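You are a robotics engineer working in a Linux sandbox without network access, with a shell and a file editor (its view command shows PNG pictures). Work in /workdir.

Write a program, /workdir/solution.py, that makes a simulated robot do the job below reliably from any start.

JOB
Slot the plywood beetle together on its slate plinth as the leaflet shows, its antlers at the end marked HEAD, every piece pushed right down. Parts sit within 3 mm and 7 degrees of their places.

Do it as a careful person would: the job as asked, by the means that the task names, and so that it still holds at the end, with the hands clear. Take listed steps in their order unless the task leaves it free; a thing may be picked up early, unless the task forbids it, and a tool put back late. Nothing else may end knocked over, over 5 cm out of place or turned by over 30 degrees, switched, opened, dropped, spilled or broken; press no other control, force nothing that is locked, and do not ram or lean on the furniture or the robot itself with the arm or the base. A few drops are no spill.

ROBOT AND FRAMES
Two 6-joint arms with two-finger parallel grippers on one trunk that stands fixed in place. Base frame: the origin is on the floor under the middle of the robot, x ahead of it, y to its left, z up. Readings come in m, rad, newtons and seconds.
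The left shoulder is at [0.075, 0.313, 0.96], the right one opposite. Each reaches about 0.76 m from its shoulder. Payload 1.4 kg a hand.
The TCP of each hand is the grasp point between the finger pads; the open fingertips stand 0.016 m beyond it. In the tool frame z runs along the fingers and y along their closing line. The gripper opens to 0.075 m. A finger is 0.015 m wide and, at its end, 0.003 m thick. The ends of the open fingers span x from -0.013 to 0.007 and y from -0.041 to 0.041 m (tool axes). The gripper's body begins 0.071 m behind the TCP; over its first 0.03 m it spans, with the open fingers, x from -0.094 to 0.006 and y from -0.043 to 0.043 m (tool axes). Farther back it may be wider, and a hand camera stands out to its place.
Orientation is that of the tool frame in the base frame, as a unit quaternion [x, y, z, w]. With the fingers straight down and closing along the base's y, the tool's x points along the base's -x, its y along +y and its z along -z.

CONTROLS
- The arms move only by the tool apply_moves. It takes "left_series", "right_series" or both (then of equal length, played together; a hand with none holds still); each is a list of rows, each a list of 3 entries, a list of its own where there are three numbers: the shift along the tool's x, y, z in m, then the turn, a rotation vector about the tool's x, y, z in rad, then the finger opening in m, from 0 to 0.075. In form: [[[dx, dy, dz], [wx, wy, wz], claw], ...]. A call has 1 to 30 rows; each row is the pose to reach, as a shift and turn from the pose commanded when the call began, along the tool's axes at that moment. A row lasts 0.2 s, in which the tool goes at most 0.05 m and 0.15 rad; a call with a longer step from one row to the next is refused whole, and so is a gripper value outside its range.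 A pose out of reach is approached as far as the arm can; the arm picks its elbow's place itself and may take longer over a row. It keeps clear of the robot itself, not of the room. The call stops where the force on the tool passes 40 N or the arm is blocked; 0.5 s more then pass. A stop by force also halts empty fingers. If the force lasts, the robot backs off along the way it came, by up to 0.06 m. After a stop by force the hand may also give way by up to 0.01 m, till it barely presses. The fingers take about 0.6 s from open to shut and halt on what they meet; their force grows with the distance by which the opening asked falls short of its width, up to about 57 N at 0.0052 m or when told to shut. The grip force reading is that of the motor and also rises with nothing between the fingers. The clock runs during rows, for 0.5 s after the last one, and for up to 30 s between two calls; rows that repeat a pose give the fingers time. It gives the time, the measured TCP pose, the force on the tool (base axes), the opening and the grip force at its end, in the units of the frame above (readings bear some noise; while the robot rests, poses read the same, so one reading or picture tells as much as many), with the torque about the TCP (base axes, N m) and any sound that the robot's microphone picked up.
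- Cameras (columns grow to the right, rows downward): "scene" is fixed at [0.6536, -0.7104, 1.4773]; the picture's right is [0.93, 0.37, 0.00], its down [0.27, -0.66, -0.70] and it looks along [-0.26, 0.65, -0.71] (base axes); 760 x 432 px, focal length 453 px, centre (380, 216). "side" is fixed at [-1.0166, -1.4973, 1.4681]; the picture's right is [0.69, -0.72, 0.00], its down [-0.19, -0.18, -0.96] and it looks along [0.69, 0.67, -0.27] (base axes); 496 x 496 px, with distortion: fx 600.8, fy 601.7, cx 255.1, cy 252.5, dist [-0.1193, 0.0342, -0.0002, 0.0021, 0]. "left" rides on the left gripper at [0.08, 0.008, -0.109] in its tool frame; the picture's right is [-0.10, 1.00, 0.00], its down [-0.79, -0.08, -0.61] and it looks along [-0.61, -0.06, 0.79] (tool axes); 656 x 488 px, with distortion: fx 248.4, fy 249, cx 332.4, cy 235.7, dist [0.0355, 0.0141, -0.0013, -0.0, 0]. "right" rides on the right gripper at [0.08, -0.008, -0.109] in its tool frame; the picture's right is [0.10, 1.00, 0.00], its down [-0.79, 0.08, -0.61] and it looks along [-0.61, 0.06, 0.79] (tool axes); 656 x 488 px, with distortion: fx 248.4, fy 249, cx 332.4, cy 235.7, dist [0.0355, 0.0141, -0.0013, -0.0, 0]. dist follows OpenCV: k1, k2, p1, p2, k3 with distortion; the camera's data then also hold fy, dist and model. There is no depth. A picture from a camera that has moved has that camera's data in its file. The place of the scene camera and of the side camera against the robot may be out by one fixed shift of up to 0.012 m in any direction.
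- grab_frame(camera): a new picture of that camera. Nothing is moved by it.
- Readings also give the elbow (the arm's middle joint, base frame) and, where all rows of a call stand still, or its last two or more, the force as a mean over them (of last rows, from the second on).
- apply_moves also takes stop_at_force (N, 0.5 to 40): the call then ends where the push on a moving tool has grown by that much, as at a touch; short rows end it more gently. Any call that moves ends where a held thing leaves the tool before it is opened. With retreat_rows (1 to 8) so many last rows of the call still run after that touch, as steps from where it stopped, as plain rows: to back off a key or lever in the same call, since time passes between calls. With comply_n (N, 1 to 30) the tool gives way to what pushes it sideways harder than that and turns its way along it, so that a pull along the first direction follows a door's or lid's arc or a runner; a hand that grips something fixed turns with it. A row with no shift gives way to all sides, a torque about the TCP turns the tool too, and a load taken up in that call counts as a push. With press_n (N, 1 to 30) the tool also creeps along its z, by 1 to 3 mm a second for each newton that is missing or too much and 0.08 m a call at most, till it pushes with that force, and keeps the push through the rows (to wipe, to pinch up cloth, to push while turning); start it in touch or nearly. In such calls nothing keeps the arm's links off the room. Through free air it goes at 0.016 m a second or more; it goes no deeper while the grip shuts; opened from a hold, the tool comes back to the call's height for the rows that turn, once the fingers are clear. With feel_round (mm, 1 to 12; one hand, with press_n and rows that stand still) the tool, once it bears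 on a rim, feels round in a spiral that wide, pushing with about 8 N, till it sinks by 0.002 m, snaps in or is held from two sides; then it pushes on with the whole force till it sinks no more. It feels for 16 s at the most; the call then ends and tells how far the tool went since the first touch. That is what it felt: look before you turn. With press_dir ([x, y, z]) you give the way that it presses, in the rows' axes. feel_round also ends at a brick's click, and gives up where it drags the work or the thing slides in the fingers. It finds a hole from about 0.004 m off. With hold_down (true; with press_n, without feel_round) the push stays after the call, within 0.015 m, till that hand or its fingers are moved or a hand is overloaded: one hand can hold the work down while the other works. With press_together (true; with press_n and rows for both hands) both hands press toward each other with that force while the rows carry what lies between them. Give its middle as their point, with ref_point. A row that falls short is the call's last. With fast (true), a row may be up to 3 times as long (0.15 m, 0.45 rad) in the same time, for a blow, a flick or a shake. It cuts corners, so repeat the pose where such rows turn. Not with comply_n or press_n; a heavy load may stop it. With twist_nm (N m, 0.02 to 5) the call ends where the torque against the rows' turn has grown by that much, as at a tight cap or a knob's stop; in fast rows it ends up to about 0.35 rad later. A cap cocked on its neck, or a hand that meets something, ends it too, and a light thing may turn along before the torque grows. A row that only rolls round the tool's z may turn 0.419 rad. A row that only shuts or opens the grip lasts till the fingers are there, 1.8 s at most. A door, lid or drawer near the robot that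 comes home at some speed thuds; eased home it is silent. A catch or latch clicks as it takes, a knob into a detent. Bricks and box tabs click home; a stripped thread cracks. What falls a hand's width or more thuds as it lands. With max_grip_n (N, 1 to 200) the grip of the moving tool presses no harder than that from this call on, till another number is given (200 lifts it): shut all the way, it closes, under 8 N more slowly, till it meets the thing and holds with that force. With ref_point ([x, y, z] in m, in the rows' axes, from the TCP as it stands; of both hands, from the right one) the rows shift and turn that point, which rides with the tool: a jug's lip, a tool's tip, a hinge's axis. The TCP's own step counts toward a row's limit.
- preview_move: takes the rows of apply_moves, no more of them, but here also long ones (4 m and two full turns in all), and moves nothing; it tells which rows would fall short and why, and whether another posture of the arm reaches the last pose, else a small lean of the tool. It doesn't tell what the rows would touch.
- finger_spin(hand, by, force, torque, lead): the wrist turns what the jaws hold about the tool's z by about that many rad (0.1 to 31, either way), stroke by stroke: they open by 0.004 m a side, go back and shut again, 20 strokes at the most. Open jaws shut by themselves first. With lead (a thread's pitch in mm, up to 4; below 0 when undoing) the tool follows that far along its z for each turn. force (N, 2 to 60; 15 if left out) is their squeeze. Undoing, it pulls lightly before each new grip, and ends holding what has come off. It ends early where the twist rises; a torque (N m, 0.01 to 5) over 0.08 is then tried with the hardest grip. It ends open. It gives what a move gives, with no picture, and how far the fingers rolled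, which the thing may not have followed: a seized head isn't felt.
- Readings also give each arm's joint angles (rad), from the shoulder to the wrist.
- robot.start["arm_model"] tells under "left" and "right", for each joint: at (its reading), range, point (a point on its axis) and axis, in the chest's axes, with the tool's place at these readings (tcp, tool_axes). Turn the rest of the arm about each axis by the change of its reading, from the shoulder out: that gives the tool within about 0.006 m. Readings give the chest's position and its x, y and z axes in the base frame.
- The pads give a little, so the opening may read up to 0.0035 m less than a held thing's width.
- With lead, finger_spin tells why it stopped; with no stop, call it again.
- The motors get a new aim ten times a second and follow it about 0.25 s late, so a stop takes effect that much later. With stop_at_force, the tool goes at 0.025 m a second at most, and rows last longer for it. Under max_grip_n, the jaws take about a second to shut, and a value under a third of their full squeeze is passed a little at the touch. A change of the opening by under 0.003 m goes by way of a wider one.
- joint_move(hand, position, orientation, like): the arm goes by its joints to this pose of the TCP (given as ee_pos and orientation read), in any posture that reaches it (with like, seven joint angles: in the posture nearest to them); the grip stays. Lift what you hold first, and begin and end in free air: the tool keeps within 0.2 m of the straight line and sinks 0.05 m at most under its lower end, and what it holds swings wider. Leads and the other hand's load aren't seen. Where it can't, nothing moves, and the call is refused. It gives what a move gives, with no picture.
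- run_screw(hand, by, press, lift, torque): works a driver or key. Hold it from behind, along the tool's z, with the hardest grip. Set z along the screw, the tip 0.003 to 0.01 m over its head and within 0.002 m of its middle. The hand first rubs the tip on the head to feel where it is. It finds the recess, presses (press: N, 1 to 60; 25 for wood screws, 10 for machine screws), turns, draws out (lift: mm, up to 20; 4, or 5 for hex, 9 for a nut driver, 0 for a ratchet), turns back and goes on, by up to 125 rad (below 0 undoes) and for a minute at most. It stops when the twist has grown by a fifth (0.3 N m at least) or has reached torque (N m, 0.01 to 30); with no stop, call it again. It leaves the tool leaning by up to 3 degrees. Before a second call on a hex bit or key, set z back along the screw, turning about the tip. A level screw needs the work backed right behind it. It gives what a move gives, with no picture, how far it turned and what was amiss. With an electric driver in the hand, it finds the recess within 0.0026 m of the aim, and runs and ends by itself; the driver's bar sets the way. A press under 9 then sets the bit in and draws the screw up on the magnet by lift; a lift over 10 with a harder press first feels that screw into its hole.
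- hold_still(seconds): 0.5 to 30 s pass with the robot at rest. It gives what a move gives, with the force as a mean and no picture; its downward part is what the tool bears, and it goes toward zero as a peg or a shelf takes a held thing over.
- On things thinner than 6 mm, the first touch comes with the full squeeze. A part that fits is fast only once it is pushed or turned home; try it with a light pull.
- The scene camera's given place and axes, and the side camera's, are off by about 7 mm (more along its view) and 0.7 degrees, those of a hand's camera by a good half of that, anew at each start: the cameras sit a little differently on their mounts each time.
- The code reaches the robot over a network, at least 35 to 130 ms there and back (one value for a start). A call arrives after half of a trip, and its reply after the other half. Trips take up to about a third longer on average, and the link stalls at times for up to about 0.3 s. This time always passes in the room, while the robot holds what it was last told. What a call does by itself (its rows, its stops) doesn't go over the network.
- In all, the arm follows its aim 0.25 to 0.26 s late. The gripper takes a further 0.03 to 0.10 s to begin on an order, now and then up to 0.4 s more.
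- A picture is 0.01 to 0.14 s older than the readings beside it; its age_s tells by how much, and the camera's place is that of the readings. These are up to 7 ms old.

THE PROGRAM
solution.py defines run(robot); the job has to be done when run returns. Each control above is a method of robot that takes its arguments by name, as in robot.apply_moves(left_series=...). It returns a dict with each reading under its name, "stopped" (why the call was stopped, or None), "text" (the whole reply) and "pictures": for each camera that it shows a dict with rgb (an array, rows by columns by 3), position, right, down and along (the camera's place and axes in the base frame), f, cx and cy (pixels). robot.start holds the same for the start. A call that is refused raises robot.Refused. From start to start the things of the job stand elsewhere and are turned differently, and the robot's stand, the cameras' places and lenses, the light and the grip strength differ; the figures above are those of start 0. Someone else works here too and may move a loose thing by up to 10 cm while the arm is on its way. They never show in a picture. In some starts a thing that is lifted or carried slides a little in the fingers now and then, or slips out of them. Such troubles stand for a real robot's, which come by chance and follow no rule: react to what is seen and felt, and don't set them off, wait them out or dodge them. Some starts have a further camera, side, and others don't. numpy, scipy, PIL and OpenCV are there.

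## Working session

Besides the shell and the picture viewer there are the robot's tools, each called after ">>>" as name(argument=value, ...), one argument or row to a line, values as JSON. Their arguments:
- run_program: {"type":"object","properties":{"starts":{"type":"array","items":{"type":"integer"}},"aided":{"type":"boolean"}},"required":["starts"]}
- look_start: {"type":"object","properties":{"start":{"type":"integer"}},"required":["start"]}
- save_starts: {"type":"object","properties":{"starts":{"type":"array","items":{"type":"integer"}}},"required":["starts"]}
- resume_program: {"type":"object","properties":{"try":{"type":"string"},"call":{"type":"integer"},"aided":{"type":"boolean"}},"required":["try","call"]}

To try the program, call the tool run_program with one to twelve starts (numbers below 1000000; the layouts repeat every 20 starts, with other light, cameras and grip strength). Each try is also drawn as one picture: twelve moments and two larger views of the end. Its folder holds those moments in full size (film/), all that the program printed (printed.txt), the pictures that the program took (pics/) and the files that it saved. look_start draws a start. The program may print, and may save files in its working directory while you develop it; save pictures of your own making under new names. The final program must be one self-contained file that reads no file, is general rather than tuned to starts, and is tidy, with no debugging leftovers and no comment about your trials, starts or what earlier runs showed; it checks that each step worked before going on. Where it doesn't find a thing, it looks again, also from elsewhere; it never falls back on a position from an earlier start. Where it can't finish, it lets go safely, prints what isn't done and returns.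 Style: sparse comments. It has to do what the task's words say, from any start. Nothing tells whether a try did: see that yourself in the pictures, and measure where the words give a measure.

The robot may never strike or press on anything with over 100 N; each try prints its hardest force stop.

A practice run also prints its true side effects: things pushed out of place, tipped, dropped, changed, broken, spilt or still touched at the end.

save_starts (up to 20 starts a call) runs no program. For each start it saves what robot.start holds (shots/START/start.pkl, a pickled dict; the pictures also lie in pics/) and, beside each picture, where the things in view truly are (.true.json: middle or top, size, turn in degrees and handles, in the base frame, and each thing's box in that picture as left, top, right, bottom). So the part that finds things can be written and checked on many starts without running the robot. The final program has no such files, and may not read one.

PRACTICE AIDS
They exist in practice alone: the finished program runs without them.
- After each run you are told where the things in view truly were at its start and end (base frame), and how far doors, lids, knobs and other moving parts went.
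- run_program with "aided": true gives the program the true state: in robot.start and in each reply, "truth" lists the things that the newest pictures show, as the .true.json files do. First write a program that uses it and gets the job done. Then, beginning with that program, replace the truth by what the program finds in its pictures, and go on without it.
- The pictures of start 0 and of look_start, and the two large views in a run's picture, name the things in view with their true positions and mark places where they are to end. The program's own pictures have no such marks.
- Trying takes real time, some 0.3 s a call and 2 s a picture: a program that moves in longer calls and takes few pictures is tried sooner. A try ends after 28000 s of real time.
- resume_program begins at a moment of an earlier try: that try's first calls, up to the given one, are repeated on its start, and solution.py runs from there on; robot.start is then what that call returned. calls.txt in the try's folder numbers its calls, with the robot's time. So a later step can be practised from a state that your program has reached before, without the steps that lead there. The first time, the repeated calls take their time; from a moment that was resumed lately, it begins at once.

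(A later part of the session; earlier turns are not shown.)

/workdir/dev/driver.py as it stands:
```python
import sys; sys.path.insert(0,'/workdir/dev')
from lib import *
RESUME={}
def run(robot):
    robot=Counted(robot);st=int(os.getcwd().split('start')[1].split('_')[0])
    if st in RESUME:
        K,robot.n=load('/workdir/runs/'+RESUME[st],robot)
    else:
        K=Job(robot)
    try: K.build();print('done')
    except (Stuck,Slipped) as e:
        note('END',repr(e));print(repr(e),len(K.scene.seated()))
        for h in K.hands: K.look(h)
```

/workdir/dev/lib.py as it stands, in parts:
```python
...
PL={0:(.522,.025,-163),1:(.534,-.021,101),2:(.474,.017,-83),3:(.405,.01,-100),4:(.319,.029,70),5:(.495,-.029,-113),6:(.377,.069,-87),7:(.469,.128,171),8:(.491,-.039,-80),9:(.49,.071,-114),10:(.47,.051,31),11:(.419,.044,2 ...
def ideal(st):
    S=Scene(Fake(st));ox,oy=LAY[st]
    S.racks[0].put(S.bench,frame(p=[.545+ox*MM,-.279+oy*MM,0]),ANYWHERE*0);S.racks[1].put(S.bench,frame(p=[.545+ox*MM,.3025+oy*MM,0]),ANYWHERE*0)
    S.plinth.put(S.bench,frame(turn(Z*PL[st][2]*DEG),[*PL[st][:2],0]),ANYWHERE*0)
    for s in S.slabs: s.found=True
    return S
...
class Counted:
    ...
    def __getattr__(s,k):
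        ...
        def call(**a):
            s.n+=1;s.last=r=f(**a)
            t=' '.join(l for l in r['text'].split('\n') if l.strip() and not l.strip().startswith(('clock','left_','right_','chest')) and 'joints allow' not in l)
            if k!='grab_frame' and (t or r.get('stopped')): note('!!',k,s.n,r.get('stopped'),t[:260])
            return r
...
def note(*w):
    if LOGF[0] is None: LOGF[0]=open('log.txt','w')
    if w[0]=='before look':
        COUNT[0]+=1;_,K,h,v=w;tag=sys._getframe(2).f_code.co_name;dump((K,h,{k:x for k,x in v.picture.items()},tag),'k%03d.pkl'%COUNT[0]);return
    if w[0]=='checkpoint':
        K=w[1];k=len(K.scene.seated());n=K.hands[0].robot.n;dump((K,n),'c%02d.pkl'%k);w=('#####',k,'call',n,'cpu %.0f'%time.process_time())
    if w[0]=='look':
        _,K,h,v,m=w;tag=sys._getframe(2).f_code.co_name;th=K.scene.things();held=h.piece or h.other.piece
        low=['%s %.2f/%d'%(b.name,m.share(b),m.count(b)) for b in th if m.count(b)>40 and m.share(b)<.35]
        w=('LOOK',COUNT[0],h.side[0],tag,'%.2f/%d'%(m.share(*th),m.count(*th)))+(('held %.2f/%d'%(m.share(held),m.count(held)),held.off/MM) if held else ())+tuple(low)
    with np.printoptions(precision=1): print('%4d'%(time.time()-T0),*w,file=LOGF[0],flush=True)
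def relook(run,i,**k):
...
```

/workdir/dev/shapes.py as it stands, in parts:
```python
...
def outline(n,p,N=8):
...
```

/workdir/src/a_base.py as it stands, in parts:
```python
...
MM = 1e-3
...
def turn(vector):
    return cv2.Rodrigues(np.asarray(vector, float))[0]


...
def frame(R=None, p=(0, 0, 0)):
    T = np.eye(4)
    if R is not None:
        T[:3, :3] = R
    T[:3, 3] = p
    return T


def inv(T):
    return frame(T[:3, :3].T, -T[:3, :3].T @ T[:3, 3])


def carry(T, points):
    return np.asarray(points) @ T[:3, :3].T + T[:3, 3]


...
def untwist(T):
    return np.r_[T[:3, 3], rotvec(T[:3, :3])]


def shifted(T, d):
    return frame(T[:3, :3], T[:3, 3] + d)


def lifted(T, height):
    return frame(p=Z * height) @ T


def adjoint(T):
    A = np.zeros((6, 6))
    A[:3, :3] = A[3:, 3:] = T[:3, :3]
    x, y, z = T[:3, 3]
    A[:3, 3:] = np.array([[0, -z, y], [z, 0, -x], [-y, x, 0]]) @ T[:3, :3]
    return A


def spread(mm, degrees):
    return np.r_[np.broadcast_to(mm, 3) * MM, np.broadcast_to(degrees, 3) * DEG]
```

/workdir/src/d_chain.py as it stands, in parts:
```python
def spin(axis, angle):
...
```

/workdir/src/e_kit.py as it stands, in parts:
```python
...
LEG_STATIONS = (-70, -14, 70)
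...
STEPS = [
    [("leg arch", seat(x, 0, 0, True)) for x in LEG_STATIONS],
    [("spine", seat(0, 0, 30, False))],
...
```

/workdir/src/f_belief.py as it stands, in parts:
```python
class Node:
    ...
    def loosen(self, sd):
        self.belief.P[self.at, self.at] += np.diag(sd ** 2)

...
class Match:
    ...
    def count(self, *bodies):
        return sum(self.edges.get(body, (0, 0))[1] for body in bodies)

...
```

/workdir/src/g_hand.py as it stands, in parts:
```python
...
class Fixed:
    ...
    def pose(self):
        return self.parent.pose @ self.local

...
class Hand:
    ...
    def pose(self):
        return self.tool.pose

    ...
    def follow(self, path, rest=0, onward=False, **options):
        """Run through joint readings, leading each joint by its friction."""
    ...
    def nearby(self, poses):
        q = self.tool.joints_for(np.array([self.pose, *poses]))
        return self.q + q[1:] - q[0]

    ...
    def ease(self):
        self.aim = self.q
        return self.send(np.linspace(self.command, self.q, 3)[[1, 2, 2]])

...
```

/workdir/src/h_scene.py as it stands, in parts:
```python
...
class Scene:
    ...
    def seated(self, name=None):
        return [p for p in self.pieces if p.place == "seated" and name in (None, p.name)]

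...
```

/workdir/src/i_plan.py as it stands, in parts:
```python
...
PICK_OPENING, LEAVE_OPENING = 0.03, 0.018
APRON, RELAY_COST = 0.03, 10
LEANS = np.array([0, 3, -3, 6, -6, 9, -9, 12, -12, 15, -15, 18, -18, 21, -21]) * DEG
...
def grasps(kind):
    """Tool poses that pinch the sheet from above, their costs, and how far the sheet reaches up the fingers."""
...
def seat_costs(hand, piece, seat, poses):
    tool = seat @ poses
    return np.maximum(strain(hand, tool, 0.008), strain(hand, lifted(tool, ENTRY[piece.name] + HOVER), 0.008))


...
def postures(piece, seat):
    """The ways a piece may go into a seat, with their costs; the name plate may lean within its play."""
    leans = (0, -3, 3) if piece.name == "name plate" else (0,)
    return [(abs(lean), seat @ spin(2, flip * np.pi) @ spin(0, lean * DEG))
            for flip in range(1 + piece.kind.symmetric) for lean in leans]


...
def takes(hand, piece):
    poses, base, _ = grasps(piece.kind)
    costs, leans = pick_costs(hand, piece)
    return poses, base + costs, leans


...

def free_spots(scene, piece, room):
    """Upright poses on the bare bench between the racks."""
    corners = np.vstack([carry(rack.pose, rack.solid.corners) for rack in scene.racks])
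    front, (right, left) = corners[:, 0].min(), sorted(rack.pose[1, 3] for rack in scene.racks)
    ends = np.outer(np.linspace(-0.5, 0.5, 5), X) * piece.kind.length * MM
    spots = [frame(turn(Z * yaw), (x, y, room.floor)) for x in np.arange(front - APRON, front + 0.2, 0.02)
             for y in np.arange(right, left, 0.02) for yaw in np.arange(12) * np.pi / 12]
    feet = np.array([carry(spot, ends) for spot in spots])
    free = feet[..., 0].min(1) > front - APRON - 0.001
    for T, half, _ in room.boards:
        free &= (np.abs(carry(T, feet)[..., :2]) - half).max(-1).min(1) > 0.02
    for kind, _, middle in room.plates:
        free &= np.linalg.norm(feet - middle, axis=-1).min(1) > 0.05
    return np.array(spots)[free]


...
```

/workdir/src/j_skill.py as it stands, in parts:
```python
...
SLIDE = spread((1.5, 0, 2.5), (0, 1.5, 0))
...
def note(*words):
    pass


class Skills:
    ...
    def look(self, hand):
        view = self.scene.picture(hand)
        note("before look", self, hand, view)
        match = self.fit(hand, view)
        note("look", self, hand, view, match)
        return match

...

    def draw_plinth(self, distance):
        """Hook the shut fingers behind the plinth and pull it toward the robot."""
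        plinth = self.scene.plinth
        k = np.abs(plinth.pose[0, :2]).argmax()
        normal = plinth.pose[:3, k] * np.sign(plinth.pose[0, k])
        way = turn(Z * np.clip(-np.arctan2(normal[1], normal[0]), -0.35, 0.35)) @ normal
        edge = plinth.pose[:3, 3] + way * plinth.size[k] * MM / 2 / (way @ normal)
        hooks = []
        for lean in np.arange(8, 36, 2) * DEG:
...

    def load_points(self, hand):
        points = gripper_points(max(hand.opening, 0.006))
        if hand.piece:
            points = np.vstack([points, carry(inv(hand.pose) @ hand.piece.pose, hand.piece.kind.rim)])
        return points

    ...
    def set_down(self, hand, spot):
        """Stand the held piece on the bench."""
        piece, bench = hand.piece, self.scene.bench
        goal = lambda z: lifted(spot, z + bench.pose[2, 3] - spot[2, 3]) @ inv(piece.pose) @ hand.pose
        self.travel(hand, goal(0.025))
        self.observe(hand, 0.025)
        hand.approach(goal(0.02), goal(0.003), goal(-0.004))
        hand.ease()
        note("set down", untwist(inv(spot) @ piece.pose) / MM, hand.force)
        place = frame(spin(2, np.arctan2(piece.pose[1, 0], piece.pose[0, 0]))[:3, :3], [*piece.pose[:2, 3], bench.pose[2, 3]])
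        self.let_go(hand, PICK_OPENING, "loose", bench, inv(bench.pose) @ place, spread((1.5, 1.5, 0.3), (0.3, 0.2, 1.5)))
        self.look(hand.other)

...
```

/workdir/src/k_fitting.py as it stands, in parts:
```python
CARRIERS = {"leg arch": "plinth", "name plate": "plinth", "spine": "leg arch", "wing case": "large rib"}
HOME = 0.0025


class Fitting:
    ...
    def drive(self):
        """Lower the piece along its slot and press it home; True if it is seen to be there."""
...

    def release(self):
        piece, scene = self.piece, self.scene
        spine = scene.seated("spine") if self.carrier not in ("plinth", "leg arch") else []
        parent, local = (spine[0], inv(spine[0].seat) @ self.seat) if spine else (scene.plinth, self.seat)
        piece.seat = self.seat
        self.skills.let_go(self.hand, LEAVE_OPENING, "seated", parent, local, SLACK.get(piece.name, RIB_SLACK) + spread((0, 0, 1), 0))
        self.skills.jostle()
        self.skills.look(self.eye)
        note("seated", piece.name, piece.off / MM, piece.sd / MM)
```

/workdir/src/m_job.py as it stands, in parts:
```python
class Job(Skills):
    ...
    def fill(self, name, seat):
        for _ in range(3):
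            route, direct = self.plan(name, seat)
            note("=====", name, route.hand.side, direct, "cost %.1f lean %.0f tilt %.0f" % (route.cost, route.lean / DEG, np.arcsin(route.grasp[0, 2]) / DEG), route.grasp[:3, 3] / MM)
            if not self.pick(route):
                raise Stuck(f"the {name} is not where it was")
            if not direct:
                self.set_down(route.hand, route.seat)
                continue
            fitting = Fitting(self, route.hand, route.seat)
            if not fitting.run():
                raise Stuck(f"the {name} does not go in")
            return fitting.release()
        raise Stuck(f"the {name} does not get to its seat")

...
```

```bash
cd /workdir; python - <<'E'
def sub(f,a,b,n=1):
    s=open(f).read();assert s.count(a)>=1,(f,a);open(f,'w').write(s.replace(a,b) if n==0 else s.replace(a,b,n))
s=open('src/j_skill.py').read()
a=s.index('    def draw_plinth(');b=s.index('    def load_points(')
open('src/j_skill.py','w').write(s[:a]+s[b:])
sub('src/k_fitting.py','''    def release(self):''','''    def tow(self, distance):
        """Pull the plinth toward the robot by the leg that stands in it, no harder than it takes."""
        hand, plinth = self.hand, self.scene.plinth
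        start, force, done = self.piece.pose, 3, 0
        grasp = inv(start) @ hand.pose
        while done < distance - 0.003 and force < 26:
            aim = shifted(start, -X * min(done + 0.008, distance))
            wind = hand.wind(-force * X - (2 + 0.2 * force) * Z, carry(self.piece.pose, 0.02 * Z))
            hand.follow(np.linspace(hand.aim, hand.nearby([aim @ grasp])[0] + wind, 4)[1:], rest=1, onward=True)
            before, done = done, start[0, 3] - self.piece.pose[0, 3]
            note("tow", force, "%.1f" % (done / MM), untwist(inv(start) @ self.piece.pose) / MM, hand.force)
            force += 1.5 * (done - before < 0.003)
        hand.ease()
        moved = upright(self.piece.pose) @ inv(upright(start)) @ plinth.pose
        moved[2, 3] = plinth.pose[2, 3]
        plinth.put(plinth.parent, inv(plinth.parent.pose) @ moved, spread((4, 4, 0), (0, 0, 2)))
        self.piece.loosen(SLIDE)
        for viewer in (self.eye, hand):
            self.skills.look(viewer)
        return self.drive()

    def release(self):''')
sub('src/a_base.py','def adjoint(','''def upright(T):
    return frame(turn(Z * np.arctan2(T[1, 0], T[0, 0])), T[:3, 3])


def adjoint(''')
sub('src/j_skill.py','''        place = frame(spin(2, np.arctan2(piece.pose[1, 0], piece.pose[0, 0]))[:3, :3], [*piece.pose[:2, 3], bench.pose[2, 3]])
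''','''        place = lifted(upright(piece.pose), bench.pose[2, 3] - piece.pose[2, 3])
''')
sub('src/i_plan.py','''def free_spots(''','''def awkward(scene):
    """Whether some seat is within easy reach of neither hand."""
    for name, seat in sum(STEPS, []):
        piece = next(p for p in scene.pieces if p.name == name)
        poses, costs, _ = grasps(piece.kind)
        best = min((costs + seat_costs(hand, piece, scene.plinth.pose @ way, poses)).min()
                   for hand in scene.hands for _, way in postures(piece, seat))
        if best > AWKWARD:
            return True
    return False


def free_spots(''')
sub('src/i_plan.py','APRON, RELAY_COST = 0.03, 10','APRON, RELAY_COST, AWKWARD = 0.03, 10, 2.5')
E
cd dev; cat > e3.py <<'E'
from lib import *
for st in range(20):
    S=ideal(st);row=[]
    for d in (0,.038):
        P=shifted(S.plinth.pose,-X*d);o=[]
        for name,seat in sum(STEPS,[]):
            piece=next(p for p in S.pieces if p.name==name);poses,costs,_=grasps(piece.kind)
            o.append(min((costs + seat_costs(hand, piece, P @ way, poses)).min() for hand in S.hands for _, way in postures(piece, seat)))
        row.append('%5.1f %-11s'%(max(o),sum(STEPS,[])[np.argmax(o)][0]))
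    print(st,PL[st],*row,sep=' | ')
E
python e3.py
```

```text
0 | (0.522, 0.025, -163) |   4.8 antlers     |   3.1 antlers    
1 | (0.534, -0.021, 101) |   2.9 name plate  |   1.4 wing case  
2 | (0.474, 0.017, -83) |   0.8 wing case   |   0.7 leg arch   
3 | (0.405, 0.01, -100) |   0.7 leg arch    |   0.7 leg arch   
4 | (0.319, 0.029, 70) |   0.7 leg arch    |   0.7 leg arch   
5 | (0.495, -0.029, -113) |   1.3 leg arch    |   0.9 leg arch   
6 | (0.377, 0.069, -87) |   0.7 leg arch    |   0.7 leg arch   
7 | (0.469, 0.128, 171) |   6.0 antlers     |   1.0 antlers    
8 | (0.491, -0.039, -80) |   1.2 wing case   |   0.7 leg arch   
9 | (0.49, 0.071, -114) |   1.4 wing case   |   0.7 leg arch   
10 | (0.47, 0.051, 31) |   1.0 wing case   |   0.7 leg arch   
11 | (0.419, 0.044, 26) |   0.7 leg arch    |   0.7 leg arch   
12 | (0.548, 0.075, -99) |   4.5 wing case   |   2.6 wing case  
13 | (0.468, 0.078, -91) |   0.9 leg arch    |   0.7 leg arch   
14 | (0.392, 0.005, -93) |   0.7 leg arch    |   0.7 leg arch   
15 | (0.426, 0.015, -88) |   0.7 leg arch    |   0.7 leg arch   
16 | (0.478, -0.094, -178) |   inf antlers     |   0.7 antlers    
17 | (0.467, 0.003, -177) |   4.0 antlers     |   2.5 antlers    
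18 | (0.39, 0.008, -93) |   0.7 leg arch    |   0.7 leg arch   
19 | (0.522, 0.07, -165) |   4.8 antlers     |   2.9 antlers    
```

```bash
cd /workdir; python - <<'E'
def sub(f,a,b,n=1):
    s=open(f).read();assert s.count(a)>=1,(f,a);open(f,'w').write(s.replace(a,b) if n==0 else s.replace(a,b,n))
sub('src/i_plan.py','0.03, 10, 2.5','0.03, 10, 2')
sub('src/e_kit.py','[("leg arch", seat(x, 0, 0, True)) for x in LEG_STATIONS]','[("leg arch", seat(x, 0, 0, True)) for x in sorted(LEG_STATIONS, key=abs)]')
sub('src/m_job.py','''            return fitting.release()''','''            if not self.scene.seated() and awkward(self.scene):
                fitting.tow(0.036)
            return fitting.release()''')
sub('dev/lib.py',"if l.strip() and not l.strip().startswith(('clock','left_','right_','chest'))","if l.strip() and not l.strip().startswith(('clock','left_','right_','chest','stops so far','truth'))")
sub('dev/lib.py',"    with np.printoptions(precision=1)","""        tr=h.robot.last.get('truth') if getattr(h.robot,'last',None) else None
        if tr and held:
            c=carry(held.pose,[held.kind.outline[:,0].mean()*0,0,held.kind.height*MM/2]);d=min((np.array(t.get('middle',[9,9,9]))-c for t in tr),key=np.linalg.norm);w+=('true',d/MM)
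    with np.printoptions(precision=1)""")
sub('dev/driver.py',"    if st in RESUME:","    import lib;lib.SOFT_GRIP=(3,6)[st//20%2]\n    if st in RESUME:")
E
cp dev/driver.py solution.py; cd dev; time python toy.py 0; grep -E 'tow|TOY|=====' /tmp/toy0/log.txt | cut -c1-150
```

```text
done
  25 ===== leg arch left True cost 3.5 lean 3 tilt 42 [-21.7   0.   45. ]
  27 tow 3 47.1 [ -23.8  -40.8   -9.7 -109.1   79.3   -9. ] [0 0 0]
  28 LOOK 5 r tow 0.59/1460 held 0.54/134 [ 0.3 -0.  -0.5 -0.4 -2.7 -0.1]
  28 LOOK 6 l tow 0.43/594 held 0.55/107 [-0.2  0.1 -0.3 -0.3 -0.3  1.6]
  30 ===== leg arch left True cost 12.3 lean 9 tilt 42 [-61.3   0.   47.1]
  34 ===== leg arch right True cost 1.0 lean 3 tilt 0 [ 6.  0. 47.]
  39 ===== spine right True cost 12.5 lean 15 tilt -12 [14.8  0.  55.1]
  42 ===== large rib left True cost 0.6 lean 0 tilt 12 [-19.6   0.   43.9]
  46 ===== large rib left True cost 2.1 lean 6 tilt 12 [-19.6   0.   43.9]
  49 ===== large rib left True cost 15.4 lean 18 tilt -6 [15.4  0.  50.7]
  57 ===== middle rib left True cost 1.4 lean 0 tilt -24 [-16.    0.   37.8]
  62 ===== middle rib left True cost 0.3 lean 0 tilt 6 [14.2  0.  36.7]
  66 ===== neck shield left True cost 2.6 lean 3 tilt -30 [-13.5   0.   36.7]
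  73 ===== tail rib left True cost 0.9 lean 0 tilt 0 [14.  0. 30.]
  76 ===== antlers left True cost 19.2 lean 18 tilt -30 [33.7  0.  46.4]
  83 ===== head piece left True cost 3.3 lean 0 tilt -30 [20.7  0.  31.9]
  89 ===== wing case right True cost 1.3 lean 0 tilt 18 [ 9.2  0.  42.9]
  94 ===== wing case right True cost 1.7 lean 3 tilt 18 [ 9.2  0.  42.9]
 101 ===== name plate right True cost 5.6 lean 0 tilt 18 [-24.3   0.   42.6]
real	1m48.942s
user	1m48.551s
sys	0m0.486s
```

```bash
cd /workdir; python - <<'E'
s=open('src/k_fitting.py').read()
a=s.index('        start, force, done = self.piece.pose, 3, 0');b=s.index('        hand.ease()\n        moved')
s=s[:a]+'''        start, force, done, before = self.piece.pose, 0, 0, 0
        grasp = inv(start) @ hand.pose
        for _ in range(30):
            force += YIELD * (min(distance - done, 0.02) - (done - before))
            if done > distance - 0.004 or force > 24:
                break
            wind = hand.wind(-force * X - 0.3 * force * Z, carry(self.piece.pose, 0.02 * Z))
            aim = hand.nearby([shifted(start, -done * X) @ grasp])[0] + wind
            hand.follow(np.linspace(hand.aim, aim, 4)[1:], rest=1, onward=True)
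            before, done = done, start[0, 3] - self.piece.pose[0, 3]
            note("tow", "%.1f %.1f" % (force, done / MM), untwist(inv(start) @ self.piece.pose) / MM, hand.force)
'''+s[b:]
s=s.replace('HOME = 0.0025','HOME = 0.0025\nYIELD = 75  # N/m: how softly an arm pulls')
open('src/k_fitting.py','w').write(s)
E
```

```text
(no output)
```

>>> run_program(
  starts=[100,121,107,132,116,139],
  aided=true,
)

```text
start 100: the program ran to its end; ended at 298 s after 154 calls; force stops 3, the hardest at 40 N; side effects: beetle spine is still touched; picture: runs/021_start100/film.png
truly, at the start (base frame, m): slate plinth middle [0.522, 0.025, 0.746], turned -163.0 degrees; leg arch middle [0.435, -0.225, 0.774], turned -90.0 degrees; leg arch middle [0.505, -0.225, 0.774], turned -90.0 degrees; leg arch middle [0.575, -0.225, 0.774], turned -90.0 degrees; beetle spine middle [0.65, -0.28, 0.778], turned -90.0 degrees; antlers middle [0.655, 0.37, 0.78], turned -90.0 degrees; head piece middle [0.46, 0.37, 0.765], turned -90.0 degrees; neck shield middle [0.59, 0.37, 0.768], turned -90.0 degrees; middle rib middle [0.435, 0.25, 0.769], turned -90.0 degrees; large rib middle [0.545, 0.25, 0.774], turned -90.0 degrees; large rib middle [0.6, 0.25, 0.774], turned -90.0 degrees; large rib middle [0.655, 0.25, 0.774], turned -90.0 degrees; middle rib middle [0.49, 0.25, 0.769], turned -90.0 degrees; tail rib middle [0.525, 0.37, 0.765], turned -90.0 degrees; wing case middle [0.505, -0.36, 0.769], turned -90.0 degrees; wing case middle [0.575, -0.36, 0.769], turned -90.0 degrees
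truly, at the end (base frame, m): slate plinth middle [0.474, 0.021, 0.746], turned -163.0 degrees; leg arch middle [0.488, 0.024, 0.77], turned -73.0 degrees; leg arch middle [0.54, 0.042, 0.77], turned -73.0 degrees; leg arch middle [0.407, 0.001, 0.77], turned 107.0 degrees; beetle spine middle [0.64, -0.276, 0.791], turned -92.0 degrees; antlers middle [0.655, 0.37, 0.78], turned -90.0 degrees; head piece middle [0.46, 0.37, 0.765], turned -90.0 degrees; neck shield middle [0.59, 0.37, 0.768], turned -90.0 degrees; middle rib middle [0.435, 0.25, 0.769], turned -90.0 degrees; large rib middle [0.545, 0.25, 0.774], turned -90.0 degrees; large rib middle [0.6, 0.25, 0.774], turned -90.0 degrees; large rib middle [0.655, 0.25, 0.774], turned -90.0 degrees; middle rib middle [0.49, 0.25, 0.769], turned -90.0 degrees; tail rib middle [0.525, 0.37, 0.765], turned -90.0 degrees; wing case middle [0.505, -0.36, 0.769], turned -90.0 degrees; wing case middle [0.575, -0.36, 0.769], turned -90.0 degrees
Stuck('the right arm is held up on its way') 3

start 121: the program ran to its end; ended at 687 s after 378 calls; force stops 0; side effects: beetle jaws on the floor; picture: runs/021_start121/film.png
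truly, at the start (base frame, m): slate plinth middle [0.534, -0.021, 0.746], turned 101.0 degrees; leg arch middle [0.435, -0.275, 0.774], turned -90.0 degrees; leg arch middle [0.505, -0.275, 0.774], turned -90.0 degrees; leg arch middle [0.575, -0.275, 0.774], turned -90.0 degrees; beetle spine middle [0.65, -0.33, 0.778], turned -90.0 degrees; antlers middle [0.655, 0.32, 0.78], turned -90.0 degrees; head piece middle [0.46, 0.32, 0.765], turned -90.0 degrees; neck shield middle [0.59, 0.32, 0.768], turned -90.0 degrees; middle rib middle [0.435, 0.2, 0.769], turned -90.0 degrees; large rib middle [0.545, 0.2, 0.774], turned -90.0 degrees; large rib middle [0.6, 0.2, 0.774], turned -90.0 degrees; large rib middle [0.655, 0.2, 0.774], turned -90.0 degrees; middle rib middle [0.49, 0.2, 0.769], turned -90.0 degrees; tail rib middle [0.525, 0.32, 0.765], turned -90.0 degrees; wing case middle [0.505, -0.41, 0.769], turned -90.0 degrees; wing case middle [0.575, -0.41, 0.769], turned -90.0 degrees
truly, at the end (base frame, m): slate plinth middle [0.505, -0.022, 0.746], turned 100.0 degrees; leg arch middle [0.507, -0.035, 0.77], turned 10.0 degrees; leg arch middle [0.517, -0.09, 0.77], turned 10.0 degrees; leg arch middle [0.492, 0.047, 0.77], turned -170.0 degrees; beetle spine middle [0.504, -0.021, 0.804], turned 100.0 degrees; antlers middle [0.434, 0.439, 0.003], turned 10.0 degrees; head piece middle [0.46, 0.32, 0.765], turned -90.0 degrees; neck shield middle [0.515, -0.076, 0.816], turned -169.0 degrees; middle rib middle [0.509, -0.049, 0.817], turned 8.0 degrees; large rib middle [0.504, -0.021, 0.821], turned 12.0 degrees; large rib middle [0.499, 0.006, 0.821], turned 10.0 degrees; large rib middle [0.494, 0.034, 0.821], turned 11.0 degrees; middle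 rib middle [0.489, 0.061, 0.817], turned 10.0 degrees; tail rib middle [0.484, 0.089, 0.813], turned 10.0 degrees; wing case middle [0.505, -0.41, 0.769], turned -90.0 degrees; wing case middle [0.575, -0.41, 0.769], turned -90.0 degrees
Stuck('the antlers is not where it was') 11

start 107: the program ran to its end; ended at 899 s after 494 calls; force stops 0; side effects: none; picture: runs/021_start107/film.png
truly, at the start (base frame, m): slate plinth middle [0.469, 0.128, 0.746], turned 171.0 degrees; leg arch middle [0.385, -0.175, 0.774], turned -90.0 degrees; leg arch middle [0.455, -0.175, 0.774], turned -90.0 degrees; leg arch middle [0.525, -0.175, 0.774], turned -90.0 degrees; beetle spine middle [0.6, -0.23, 0.778], turned -90.0 degrees; antlers middle [0.605, 0.42, 0.78], turned -90.0 degrees; head piece middle [0.41, 0.42, 0.765], turned -90.0 degrees; neck shield middle [0.54, 0.42, 0.768], turned -90.0 degrees; middle rib middle [0.385, 0.3, 0.769], turned -90.0 degrees; large rib middle [0.495, 0.3, 0.774], turned -90.0 degrees; large rib middle [0.55, 0.3, 0.774], turned -90.0 degrees; large rib middle [0.605, 0.3, 0.774], turned -90.0 degrees; middle rib middle [0.44, 0.3, 0.769], turned -90.0 degrees; tail rib middle [0.475, 0.42, 0.765], turned -90.0 degrees; wing case middle [0.455, -0.31, 0.769], turned -90.0 degrees; wing case middle [0.525, -0.31, 0.769], turned -90.0 degrees
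truly, at the end (base frame, m): slate plinth middle [0.435, 0.129, 0.746], turned 171.0 degrees; leg arch middle [0.449, 0.127, 0.77], turned -99.0 degrees; leg arch middle [0.504, 0.118, 0.77], turned -99.0 degrees; leg arch middle [0.366, 0.14, 0.77], turned -99.0 degrees; beetle spine middle [0.435, 0.129, 0.803], turned 171.0 degrees; antlers middle [0.546, 0.112, 0.828], turned 81.0 degrees; head piece middle [0.518, 0.116, 0.812], turned 81.0 degrees; neck shield middle [0.49, 0.12, 0.816], turned 81.0 degrees; middle rib middle [0.463, 0.125, 0.817], turned 81.0 degrees; large rib middle [0.435, 0.129, 0.821], turned 81.0 degrees; large rib middle [0.407, 0.133, 0.821], turned 81.0 degrees; large rib middle [0.38, 0.137, 0.821], turned 82.0 degrees; middle rib middle [0.352, 0.142, 0.817], turned 81.0 degrees; tail rib middle [0.325, 0.146, 0.812], turned 81.0 degrees; wing case middle [0.411, 0.16, 0.836], turned -9.0 degrees; wing case middle [0.403, 0.106, 0.836], turned -9.0 degrees
done

start 132: the program ran to its end; ended at 310 s after 163 calls; force stops 0; side effects: none; picture: runs/021_start132/film.png
truly, at the start (base frame, m): slate plinth middle [0.548, 0.075, 0.746], turned -99.0 degrees; leg arch middle [0.435, -0.175, 0.774], turned -90.0 degrees; leg arch middle [0.505, -0.175, 0.774], turned -90.0 degrees; leg arch middle [0.575, -0.175, 0.774], turned -90.0 degrees; beetle spine middle [0.65, -0.23, 0.778], turned -90.0 degrees; antlers middle [0.655, 0.42, 0.78], turned -90.0 degrees; head piece middle [0.46, 0.42, 0.765], turned -90.0 degrees; neck shield middle [0.59, 0.42, 0.768], turned -90.0 degrees; middle rib middle [0.435, 0.3, 0.769], turned -90.0 degrees; large rib middle [0.545, 0.3, 0.774], turned -90.0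 degrees; large rib middle [0.6, 0.3, 0.774], turned -90.0 degrees; large rib middle [0.655, 0.3, 0.774], turned -90.0 degrees; middle rib middle [0.49, 0.3, 0.769], turned -90.0 degrees; tail rib middle [0.525, 0.42, 0.765], turned -90.0 degrees; wing case middle [0.505, -0.31, 0.769], turned -90.0 degrees; wing case middle [0.575, -0.31, 0.769], turned -90.0 degrees
truly, at the end (base frame, m): slate plinth middle [0.509, 0.074, 0.746], turned -100.0 degrees; leg arch middle [0.511, 0.088, 0.77], turned -10.0 degrees; leg arch middle [0.521, 0.143, 0.77], turned -9.0 degrees; leg arch middle [0.497, 0.005, 0.77], turned 170.0 degrees; beetle spine middle [0.652, -0.239, 0.76], turned -94.0 degrees; antlers middle [0.655, 0.42, 0.78], turned -90.0 degrees; head piece middle [0.46, 0.42, 0.765], turned -90.0 degrees; neck shield middle [0.59, 0.42, 0.768], turned -90.0 degrees; middle rib middle [0.435, 0.3, 0.769], turned -90.0 degrees; large rib middle [0.545, 0.3, 0.774], turned -90.0 degrees; large rib middle [0.6, 0.3, 0.774], turned -90.0 degrees; large rib middle [0.655, 0.3, 0.774], turned -90.0 degrees; middle rib middle [0.49, 0.3, 0.769], turned -90.0 degrees; tail rib middle [0.525, 0.42, 0.765], turned -90.0 degrees; wing case middle [0.505, -0.31, 0.769], turned -90.0 degrees; wing case middle [0.575, -0.31, 0.769], turned -90.0 degrees
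Slipped(<lib.Hand object at 0x7f1e9fed1950>) 3

start 116: the program ran to its end; ended at 750 s after 474 calls; force stops 0; side effects: beetle tail is still touched; picture: runs/021_start116/film.png
truly, at the start (base frame, m): slate plinth middle [0.478, -0.094, 0.746], turned -178.0 degrees; leg arch middle [0.385, -0.275, 0.774], turned -90.0 degrees; leg arch middle [0.455, -0.275, 0.774], turned -90.0 degrees; leg arch middle [0.525, -0.275, 0.774], turned -90.0 degrees; beetle spine middle [0.6, -0.33, 0.778], turned -90.0 degrees; antlers middle [0.605, 0.32, 0.78], turned -90.0 degrees; head piece middle [0.41, 0.32, 0.765], turned -90.0 degrees; neck shield middle [0.54, 0.32, 0.768], turned -90.0 degrees; middle rib middle [0.385, 0.2, 0.769], turned -90.0 degrees; large rib middle [0.495, 0.2, 0.774], turned -90.0 degrees; large rib middle [0.55, 0.2, 0.774], turned -90.0 degrees; large rib middle [0.605, 0.2, 0.774], turned -90.0 degrees; middle rib middle [0.44, 0.2, 0.769], turned -90.0 degrees; tail rib middle [0.475, 0.32, 0.765], turned -90.0 degrees; wing case middle [0.455, -0.41, 0.769], turned -90.0 degrees; wing case middle [0.525, -0.41, 0.769], turned -90.0 degrees
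truly, at the end (base frame, m): slate plinth middle [0.439, -0.094, 0.746], turned -178.0 degrees; leg arch middle [0.453, -0.093, 0.77], turned 92.0 degrees; leg arch middle [0.509, -0.091, 0.77], turned -88.0 degrees; leg arch middle [0.369, -0.096, 0.77], turned 92.0 degrees; beetle spine middle [0.439, -0.093, 0.804], turned -178.0 degrees; antlers middle [0.605, 0.32, 0.78], turned -90.0 degrees; head piece middle [0.41, 0.32, 0.765], turned -90.0 degrees; neck shield middle [0.495, -0.091, 0.816], turned 92.0 degrees; middle rib middle [0.468, -0.092, 0.817], turned -88.0 degrees; large rib middle [0.44, -0.093, 0.822], turned -88.0 degrees; large rib middle [0.412, -0.094, 0.822], turned -88.0 degrees; large rib middle [0.384, -0.095, 0.821], turned -88.0 degrees; middle rib middle [0.356, -0.097, 0.817], turned -88.0 degrees; tail rib middle [0.322, -0.097, 0.847], turned 91.0 degrees; wing case middle [0.455, -0.41, 0.769], turned -90.0 degrees; wing case middle [0.525, -0.41, 0.769], turned -90.0 degrees
Stuck('the tail rib does not go in') 10

start 139: the program ran to its end; ended at 473 s after 267 calls; force stops 0; side effects: none; picture: runs/021_start139/film.png
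truly, at the start (base frame, m): slate plinth middle [0.522, 0.07, 0.746], turned -165.0 degrees; leg arch middle [0.435, -0.225, 0.774], turned -90.0 degrees; leg arch middle [0.505, -0.225, 0.774], turned -90.0 degrees; leg arch middle [0.575, -0.225, 0.774], turned -90.0 degrees; beetle spine middle [0.65, -0.28, 0.778], turned -90.0 degrees; antlers middle [0.655, 0.37, 0.78], turned -90.0 degrees; head piece middle [0.46, 0.37, 0.765], turned -90.0 degrees; neck shield middle [0.59, 0.37, 0.768], turned -90.0 degrees; middle rib middle [0.435, 0.25, 0.769], turned -90.0 degrees; large rib middle [0.545, 0.25, 0.774], turned -90.0 degrees; large rib middle [0.6, 0.25, 0.774], turned -90.0 degrees; large rib middle [0.655, 0.25, 0.774], turned -90.0 degrees; middle rib middle [0.49, 0.25, 0.769], turned -90.0 degrees; tail rib middle [0.525, 0.37, 0.765], turned -90.0 degrees; wing case middle [0.505, -0.36, 0.769], turned -90.0 degrees; wing case middle [0.575, -0.36, 0.769], turned -90.0 degrees
truly, at the end (base frame, m): slate plinth middle [0.47, 0.068, 0.746], turned -166.0 degrees; leg arch middle [0.484, 0.071, 0.77], turned -76.0 degrees; leg arch middle [0.538, 0.085, 0.77], turned -76.0 degrees; leg arch middle [0.402, 0.05, 0.77], turned 104.0 degrees; beetle spine middle [0.47, 0.067, 0.803], turned -165.0 degrees; antlers middle [0.655, 0.37, 0.78], turned -90.0 degrees; head piece middle [0.46, 0.37, 0.765], turned -90.0 degrees; neck shield middle [0.59, 0.37, 0.768], turned -90.0 degrees; middle rib middle [0.435, 0.25, 0.769], turned -90.0 degrees; large rib middle [0.47, 0.067, 0.821], turned 104.0 degrees; large rib middle [0.443, 0.06, 0.821], turned 104.0 degrees; large rib middle [0.655, 0.256, 0.76], turned -84.0 degrees; middle rib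 middle [0.49, 0.25, 0.769], turned -90.0 degrees; tail rib middle [0.525, 0.37, 0.765], turned -90.0 degrees; wing case middle [0.505, -0.36, 0.769], turned -90.0 degrees; wing case middle [0.575, -0.36, 0.769], turned -90.0 degrees
Slipped(<lib.Hand object at 0x7fcf0f8e67b0>) 6
```

```bash
cd /workdir; dev/sm 021; grep -h -E 'tow|coax' runs/021*/log.txt | cut -c1-150
```

```text
== 021_start100  450 s  3 call 133 cpu 43
leg/3 p1 w0 R R | leg/9 p1 w1 R | leg/3 p1 w5 | spine/15 p0 w0 R | 
 170 !! apply_moves 47 stopped in row 4 (left hand): the arm was blocked; the commanded pose is now the measured one stopped in row 4 (left hand): the arm was blocked; the commanded pose is now the me
 174 !! apply_moves 48 stopped in row 7 (left hand): the arm was blocked; the commanded pose is now the measured one stopped in row 7 (left hand): the arm was blocked; the commanded pose is now the me
 179 !! apply_moves 49 stopped in row 7 (left hand): the arm was blocked; the commanded pose is now the measured one stopped in row 7 (left hand): the arm was blocked; the commanded pose is now the me
 183 !! apply_moves 50 stopped in row 7 (left hand): the arm was blocked; the commanded pose is now the measured one stopped in row 7 (left hand): the arm was blocked; the commanded pose is now the me
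 188 !! apply_moves 51 stopped in row 7 (left hand): the arm was blocked; the commanded pose is now the measured one stopped in row 7 (left hand): the arm was blocked; the commanded pose is now the me
== 021_start107 1316 s  16 call 492 cpu 93
leg p1 w0 | leg p2 w0 | leg p1 w2 | spine/3 p1 w0 | large p1 w0 | large p1 w0 | large/6 p1 w0 | middle p1 w0 | middle p1 w0 | neck p1 w0 | tail p1 w0 | antlers/6 p1 w0 | head p1 w0 | wing p4 w3 R R R R | wing p1 w0 R | name(relay) p0 w0 | name p1 w5 | 
 399 !! apply_moves 138 None right hand out of reach, approached as far as the arm can: row 2 (row 2: the arm would meet the other arm; short by 0.034 m and 0.105 rad)
 401 !! apply_moves 140 None right hand out of reach, approached as far as the arm can: row 2 (row 2: the arm would meet the other arm; short by 0.038 m and 0.122 rad)
 402 !! apply_moves 141 None left hand out of reach, approached as far as the arm can: row 1 (row 1: the arm would meet the other arm; short by 0.016 m and 0.052 rad)
1217 !! apply_moves 453 None right hand out of reach, approached as far as the arm can: row 4 (row 4: the arm would meet the other arm; short by 0.007 m and 0.0 rad)
1223 !! apply_moves 457 None right hand out of reach, approached as far as the arm can: row 1 (row 1: the arm would meet the other arm; short by 0.037 m and 0.017 rad)
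== 021_start116 1223 s  10 call 384 cpu 69
leg p1 w0 | leg p4 w8 R | leg p3 w3 | spine/6 p4 w1 | large p4 w5 R | large p1 w1 | large/6 p1 w0 R | middle p1 w0 | middle p1 w0 | neck p4 w0 R R | tail p14 w0 | 
 191 !! apply_moves 46 stopped in row 4 (right hand): the arm was blocked; the commanded pose is now the measured one stopped in row 4 (right hand): the arm was blocked; the commanded pose is now the 
1109 !! apply_moves 401 None left hand out of reach, approached as far as the arm can: row 5 (row 5: the arm would meet the other arm; short by 0.007 m and 0.0 rad)
1117 !! apply_moves 406 None left hand out of reach, approached as far as the arm can: row 3 (row 3: the arm would meet the other arm; short by 0.005 m and 0.017 rad)
1124 !! apply_moves 411 None left hand out of reach, approached as far as the arm can: row 3 (row 3: the arm would meet the other arm; short by 0.012 m and 0.017 rad)
1130 !! apply_moves 416 None left hand out of reach, approached as far as the arm can: row 3 (row 3: the arm would meet the other arm; short by 0.006 m and 0.017 rad)
== 021_start121 1031 s  11 call 343 cpu 80
leg p4 w3 R R R R R | leg p1 w1 R | leg/3 p1 w1 R | spine/18 p1 w0 | large p2 w0 | large/3 p1 w0 | large/15 p3 w0 R R R | middle p2 w0 | middle p1 w0 R | neck/6 p1 w0 | tail p1 w0 | antlers(relay)/15 p0 w0 R | antlers p0 w0 | 
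 249 !! apply_moves 63 stopped in row 4 (right hand): the arm was blocked; the commanded pose is now the measured one stopped in row 4 (right hand): the arm was blocked; the commanded pose is now the 
 253 !! apply_moves 64 stopped in row 4 (right hand): the arm was blocked; the commanded pose is now the measured one stopped in row 4 (right hand): the arm was blocked; the commanded pose is now the 
1006 !! apply_moves 362 None heard: thud
1027 END Stuck('the antlers is not where it was')
== 021_start132  504 s  3 call 149 cpu 40
leg p2 w8 | leg/3 p1 w2 | leg/3 p3 w5 R | spine/15 p0 w0 R R | 
 231 !! apply_moves 60 stopped in row 4 (left hand): the arm was blocked; the commanded pose is now the measured one stopped in row 4 (left hand): the arm was blocked; the commanded pose is now the me
 235 !! apply_moves 61 stopped in row 5 (left hand): the arm was blocked; the commanded pose is now the measured one stopped in row 5 (left hand): the arm was blocked; the commanded pose is now the me
 239 !! apply_moves 62 stopped in row 7 (left hand): the arm was blocked; the commanded pose is now the measured one stopped in row 7 (left hand): the arm was blocked; the commanded pose is now the me
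 244 !! apply_moves 63 stopped in row 7 (left hand): the arm was blocked; the commanded pose is now the measured one stopped in row 7 (left hand): the arm was blocked; the commanded pose is now the me
 249 !! apply_moves 64 stopped in row 7 (left hand): the arm was blocked; the commanded pose is now the measured one stopped in row 7 (left hand): the arm was blocked; the commanded pose is now the me
== 021_start139  712 s  6 call 255 cpu 48
leg p1 w0 | leg/9 p2 w1 | leg/3 p2 w3 | spine/15 p6 w1 | large p2 w0 | large/3 p1 w0 | large/15 p0 w0 R R | 
 167 !! apply_moves 47 stopped in row 4 (left hand): the arm was blocked; the commanded pose is now the measured one stopped in row 4 (left hand): the arm was blocked; the commanded pose is now the me
 171 !! apply_moves 48 stopped in row 7 (left hand): the arm was blocked; the commanded pose is now the measured one stopped in row 7 (left hand): the arm was blocked; the commanded pose is now the me
 176 !! apply_moves 49 stopped in row 7 (left hand): the arm was blocked; the commanded pose is now the measured one stopped in row 7 (left hand): the arm was blocked; the commanded pose is now the me
 181 !! apply_moves 50 stopped in row 7 (left hand): the arm was blocked; the commanded pose is now the measured one stopped in row 7 (left hand): the arm was blocked; the commanded pose is now the me
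 185 !! apply_moves 51 stopped in row 7 (left hand): the arm was blocked; the commanded pose is now the measured one stopped in row 7 (left hand): the arm was blocked; the commanded pose is now the me
 157 tow 1.5 0.3 [-0.4 -0.2 -0.4 -2.4 -1.6 -1.2] [ 1.2 -0.4  2.9]
 159 tow 3.0 1.6 [-0.3 -1.5 -0.5 -4.  -1.6 -4.7] [ 6.  -0.6  2.3]
 161 tow 4.4 3.5 [-1.3 -3.3 -1.1 -7.7 -0.  -5.8] [5.3 0.3 4.1]
 164 tow 5.7 4.5 [-1.5 -4.3 -1.5 -4.1 -0.7 -7.4] [ 7.8 -0.8  3.3]
 166 tow 7.2 5.5 [-1.6 -5.3 -1.6 -4.1 -0.7 -7.4] [9.3 0.7 3.3]
 170 tow 8.6 -1.0 [ -0.1   1.1   1.   21.  -10.3  -5.5] [0.6 0.3 0.6]
 174 tow 10.6 -0.8 [-0.4  1.   0.5 15.   0.7 -5. ] [0.9 1.4 0.8]
 179 tow 12.1 -0.2 [-0.5  0.4  0.3 13.3  4.  -7.2] [-0.2  1.5  1.5]
 183 tow 13.5 1.5 [-1.  -1.2 -0.   8.1  7.8 -7.8] [0.9 0.7 2.7]
 188 tow 14.9 4.5 [ -1.8  -4.1  -0.3   5.    6.7 -11.8] [3.  1.5 4.9]
 193 tow 16.2 12.5 [ -3.7 -12.   -0.3 -11.    6.1 -17.4] [0.9 1.6 4. ]
 198 tow 17.1 29.6 [ -7.  -28.8  -0.4 -42.2   9.1 -25.5] [-1.8  2.4  4.4]
 202 tow 16.3 48.5 [-10.5 -47.5  -0.3 -54.7  -2.2 -25.1] [3.8 0.8 3.1]
 208 LOOK 6 r tow 0.53/1368 held 0.51/137 [ -0.3  -0.1   0.1  -0.6 -20.7   6.3] true [8514.  8972.8 8226.1]
 213 LOOK 7 l tow 0.57/985 held 0.38/95 [-6.5 -0.1 -0.6  0.4 19.3  6.7] true [8515.4 8970.  8226.1]
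 252 coax 1 2.6 0.0057 [-5.2  3.4 -4. ]
 255 coax 2.5 6.4 0.0057 [-0.2 -2.  -4.9]
 257 coax 4 31.5 0.0057 [ 0.8 -1.8 -2.5]
 423 coax 1 4.1 0.0078 [ 6.6  0.5 -2. ]
 426 coax 2.5 12.5 0.0062 [-1.6  0.  -4.5]
 428 coax 4 14.9 0.0069 [-7.4 -0.2 -3.7]
 149 tow 1.5 1.5 [-0.5 -1.6 -0.1 -5.8 -2.2  1.7] [2.9 0.1 2.2]
 152 tow 2.9 2.6 [-0.5 -2.7 -0.8 -5.7 -2.2  1.7] [-0.1  1.1  4.4]
 154 tow 4.3 3.0 [-0.1 -3.1 -0.5 -4.5 -0.6  2. ] [9.9 0.5 3.4]
 156 tow 5.8 3.7 [ 0.1 -3.7 -1.  -4.2 -3.4  2.1] [10.2 -0.6  4.9]
 158 tow 7.2 4.5 [ 0.6 -4.5 -1.  -4.  -3.   0.8] [9.4 0.1 4.1]
 161 tow 8.7 4.9 [ 0.7 -4.9 -1.3 -4.  -3.   0.8] [10.9  0.   4.1]
 163 tow 10.1 7.2 [ 1.1 -7.2 -2.1 -9.6 -3.7  1.1] [12.2  1.6  4.7]
 166 tow 11.5 11.6 [  1.6 -11.5  -1.5 -15.5  -1.    1.4] [15.   0.7  1.3]
 169 tow 12.6 40.2 [  5.1 -39.9  -1.  -92.4  -3.3  -4. ] [11.7  1.   4.3]
 175 LOOK 5 r tow 0.60/1631 held 0.58/131 [  1.9   0.1   0.   -0.4 -13.9 -12.9] true [8561.  8875.4 8225.3]
 179 LOOK 6 l tow 0.55/668 held 0.55/100 [  1.    0.1  -0.1  -0.3 -11.3 -12.5] true [8560.5 8875.1 8225.3]
 169 tow 1.5 2.2 [ 1.1  2.1 -0.3  6.8 -1.  -0.9] [ 0.8 -0.9  0.7]
 173 tow 2.8 3.0 [ 1.   2.9 -1.   2.5 -2.3 -0.7] [ 9.1  3.2 -0.1]
 175 tow 4.3 3.7 [ 1.5  3.6 -1.  -2.6 -4.   0.9] [ 2.1 -1.4  0.7]
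 178 tow 5.7 4.2 [ 1.   4.1 -1.3  0.2 -1.3  0.9] [ 2.4 -2.4  3.2]
 181 tow 7.2 4.8 [ 1.   4.8 -1.5  4.5  0.1  0.9] [ 1.5 -4.1  3.7]
 184 tow 8.6 5.5 [ 1.   5.5 -1.4  4.5  0.   1. ] [11.1  0.9  5.2]
 187 tow 10.1 6.7 [ 1.4  6.6 -1.6  1.5 -2.7  1.1] [13.4  2.7  4.8]
 191 tow 11.5 -0.4 [  1.6  -0.5  -0.3 -26.8  -4.6   4.3] [3.5 1.1 1.1]
 195 tow 13.5 12.0 [ 1.1 11.9 -1.4 35.7  4.9  2.6] [11.6  1.   4.1]
 199 tow 14.1 46.4 [  2.3  46.3  -1.1 111.7   2.1  -5.8] [11.8  0.6  4. ]
 207 LOOK 5 l tow 0.50/709 held 0.55/104 [ -0.3  -0.3   0.1  -2.1 -10.8  11.5] true [8550.5 9086.3 8225.7]
 213 LOOK 6 r tow 0.35/546 held 0.56/141 [ -0.3  -0.3   0.1  -2.1 -10.8  11.5] plinth 0.25/379 true [8550.5 9086.3 8225.7]
 234 tow 1.5 2.1 [-1.7  2.2  0.1 -0.2  3.8  4.5] [-10.   -6.2   0.8]
 237 tow 2.8 3.7 [-3.3  2.2  0.3  3.7  3.4  5. ] [10.   3.1  0.7]
 239 tow 4.2 4.4 [-4.   2.6  0.5  3.7  1.   5. ] [ 4.6 -0.8  0.5]
 242 tow 5.7 5.3 [-4.8  3.   0.6  5.4 -1.5  7.1] [-6.6 -7.8 -1.1]
 245 tow 7.1 5.7 [-5.2  3.2  0.6  7.2 -3.7  7.3] [ 0.5 -4.1  1. ]
 249 tow 8.6 -0.4 [  0.8   2.3   1.7   2.  -21.4   5. ] [2.7 1.7 0.3]
 253 tow 10.5 1.2 [-0.8  2.4  1.7 -4.6 -2.8  5.6] [6.2 2.8 1.5]
 256 tow 11.9 12.1 [-11.5   4.   -0.3  -0.9  26.9  13.4] [14.7  2.1  6.1]
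 258 tow 12.6 40.0 [-39.2   7.6  -0.9   4.5  82.8  10.9] [13.3  1.6  3.9]
 265 LOOK 11 l tow 0.56/1059 held 0.45/119 [  11.3   -0.3    3.3   -5.6 -181.9    9.4] true [8499.5 9024.2 8226.3]
 269 LOOK 12 r tow 0.56/1394 held 0.40/114 [   9.5   -0.3    4.2   -5.6 -204.2    9. ] true [8501.4 9024.3 8224.5]
 439 coax 1 -0.2 0.0074 [-4.7 -1.9 -4.2]
 441 coax 2.5 1.3 0.007 [13.4  1.5 -6.2]
 443 coax 4 2.0 0.0066 [-4.3 -2.3 -7.5]
 445 coax 6 2.8 0.0062 [-13.8  -3.7 -10.6]
 448 coax 8 51.0 0.0059 [ 8.   1.  -1.9]
 629 coax 1 8.6 0.0074 [ 3.  -0.7 -3.8]
 631 coax 2.5 25.7 0.0055 [17.  -3.  -0.8]
 969 coax 1 10.2 0.0066 [-5.   0.2 -3.3]
 970 coax 2.5 24.0 0.0066 [17.   1.2 -0.8]
 218 tow 1.5 0.2 [-0.4  0.9 -0.8 -0.8  3.1 -0. ] [ 3.4 -0.5  3.6]
 221 tow 3.0 1.2 [-1.3  0.6 -0.8  1.6  5.1 -1.3] [ 4.6 -0.9  2.5]
 223 tow 4.4 2.0 [-2.1  0.5 -1.5  1.7  5.6 -1.1] [ 7.2 -0.6  3.3]
 226 tow 5.8 3.7 [-3.9  0.7 -2.   2.3  7.5 -2.9] [7.4 0.1 4.2]
 228 tow 7.2 4.4 [-4.5  0.4 -2.2  0.8  3.1 -3.7] [11.7 -0.9  5.1]
 231 tow 8.7 -1.7 [  1.5   1.5   1.5   4.3 -21.3   3. ] [ 0.2 -0.1 -0.1]
 235 tow 10.6 -0.4 [ 0.2  1.5  1.   6.8 -8.7  0.1] [ 0.2  0.5 -0.2]
 239 tow 12.0 -0.8 [  0.6   1.4   0.9  14.1 -12.6  -1.8] [ 1.5 -1.1  1.5]
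 244 tow 13.6 -0.6 [ 0.3  1.6  0.6 18.3 -8.7 -2.5] [0.8 0.7 3.6]
 249 tow 15.0 -0.5 [  0.3   1.4   0.6  19.9 -12.2  -6.2] [ 1.7 -0.3  3.7]
 253 tow 16.5 0.9 [ -1.1   1.1   0.5  22.5 -12.7  -7.6] [-0.3  0.2  5.7]
 257 tow 17.9 4.5 [-4.6  0.2  0.3 24.4 -4.  -2.3] [0.1 1.3 3.6]
 263 tow 19.2 23.0 [-22.8  -2.9  -0.8  13.1  48.7 -14.8] [-0.7  0.5  3. ]
 267 tow 18.8 42.8 [-42.4  -6.2  -1.3   8.8  54.9 -16. ] [1.1 0.5 5.2]
 272 LOOK 8 r tow 0.46/587 held 0.56/99 [  5.   -0.    1.3   0.3 -60.4  10.4] true [8490.6 8903.3 8227. ]
 276 LOOK 9 l tow 0.65/1544 held 0.61/86 [  3.6  -0.    1.3  -0.1 -60.9  10.9] true [8490.9 8904.9 8226.2]
 488 coax 1 2.9 0.0081 [19.  -0.1 -5.9]
 490 coax 2.5 4.2 0.006 [ 0.1  2.6 -6.7]
 492 coax 4 9.4 0.0073 [ 5.   1.5 -5.8]
 154 tow 1.5 0.8 [ 1.7 -1.3  0.   1.7 -3.5 -3. ] [4.5 0.3 0.1]
 156 tow 2.9 3.1 [ 0.7 -3.4 -0.9 -6.2  0.1 -4.8] [-0.3  1.   2.4]
 159 tow 4.3 4.4 [ 0.5 -4.7 -1.3 -7.6 -1.1 -5.3] [ 7.4 -1.   3.2]
 161 tow 5.7 5.2 [ 0.8 -5.7 -1.7 -4.4 -5.1 -6.7] [ 5.3 -0.6  3.7]
 164 tow 7.1 5.7 [ 0.9 -6.2 -1.8 -4.  -7.4 -8.3] [10.7 -1.6  4. ]
 167 tow 8.6 0.2 [  2.2  -0.8   0.9  18.4 -12.8  -5.7] [0.4 0.6 0.9]
 171 tow 10.5 -0.0 [ 2.6 -0.7  0.5 18.  -8.3 -7.6] [0.3 0.2 1.2]
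 176 tow 12.0 0.8 [ 2.6 -1.5  0.3 12.6 -4.7 -8.4] [-0.3  1.3  2.7]
 181 tow 13.4 1.0 [ 2.4 -1.7 -0.  12.6 -4.7 -8.4] [0.6 1.2 2.9]
 185 tow 14.9 1.1 [ 2.5 -1.9 -0.2 13.6 -2.8 -6.9] [-0.6  1.6  4. ]
 190 tow 16.4 28.8 [ -1.8 -29.4   0.1 -90.9  -0.9 -29.9] [-0.9  1.6  3.5]
 195 tow 14.9 53.4 [ -8.6 -53.1  -0.  -83.5   3.5 -27.8] [2.  1.1 3.7]
 201 LOOK 6 r tow 0.51/770 held 0.59/136 [  2.1   0.2   1.6   2.  -10.6 -11.8] true [8524.6 8921.1 8225.9]
 205 LOOK 7 l tow 0.58/888 held 0.47/74 [  1.    0.2   0.9   3.5 -11.8  -9.4] true [8524.  8920.1 8226.5]
 244 coax 1 5.8 0.006 [ 7.4 -6.9 -2.9]
 247 coax 2.5 24.5 0.0061 [ 6.8 -6.4 -1.3]
 431 coax 1 9.2 0.0078 [-8.4  1.9 -2.1]
 433 coax 2.5 34.1 0.0058 [-3.1  0.7  0.2]
```

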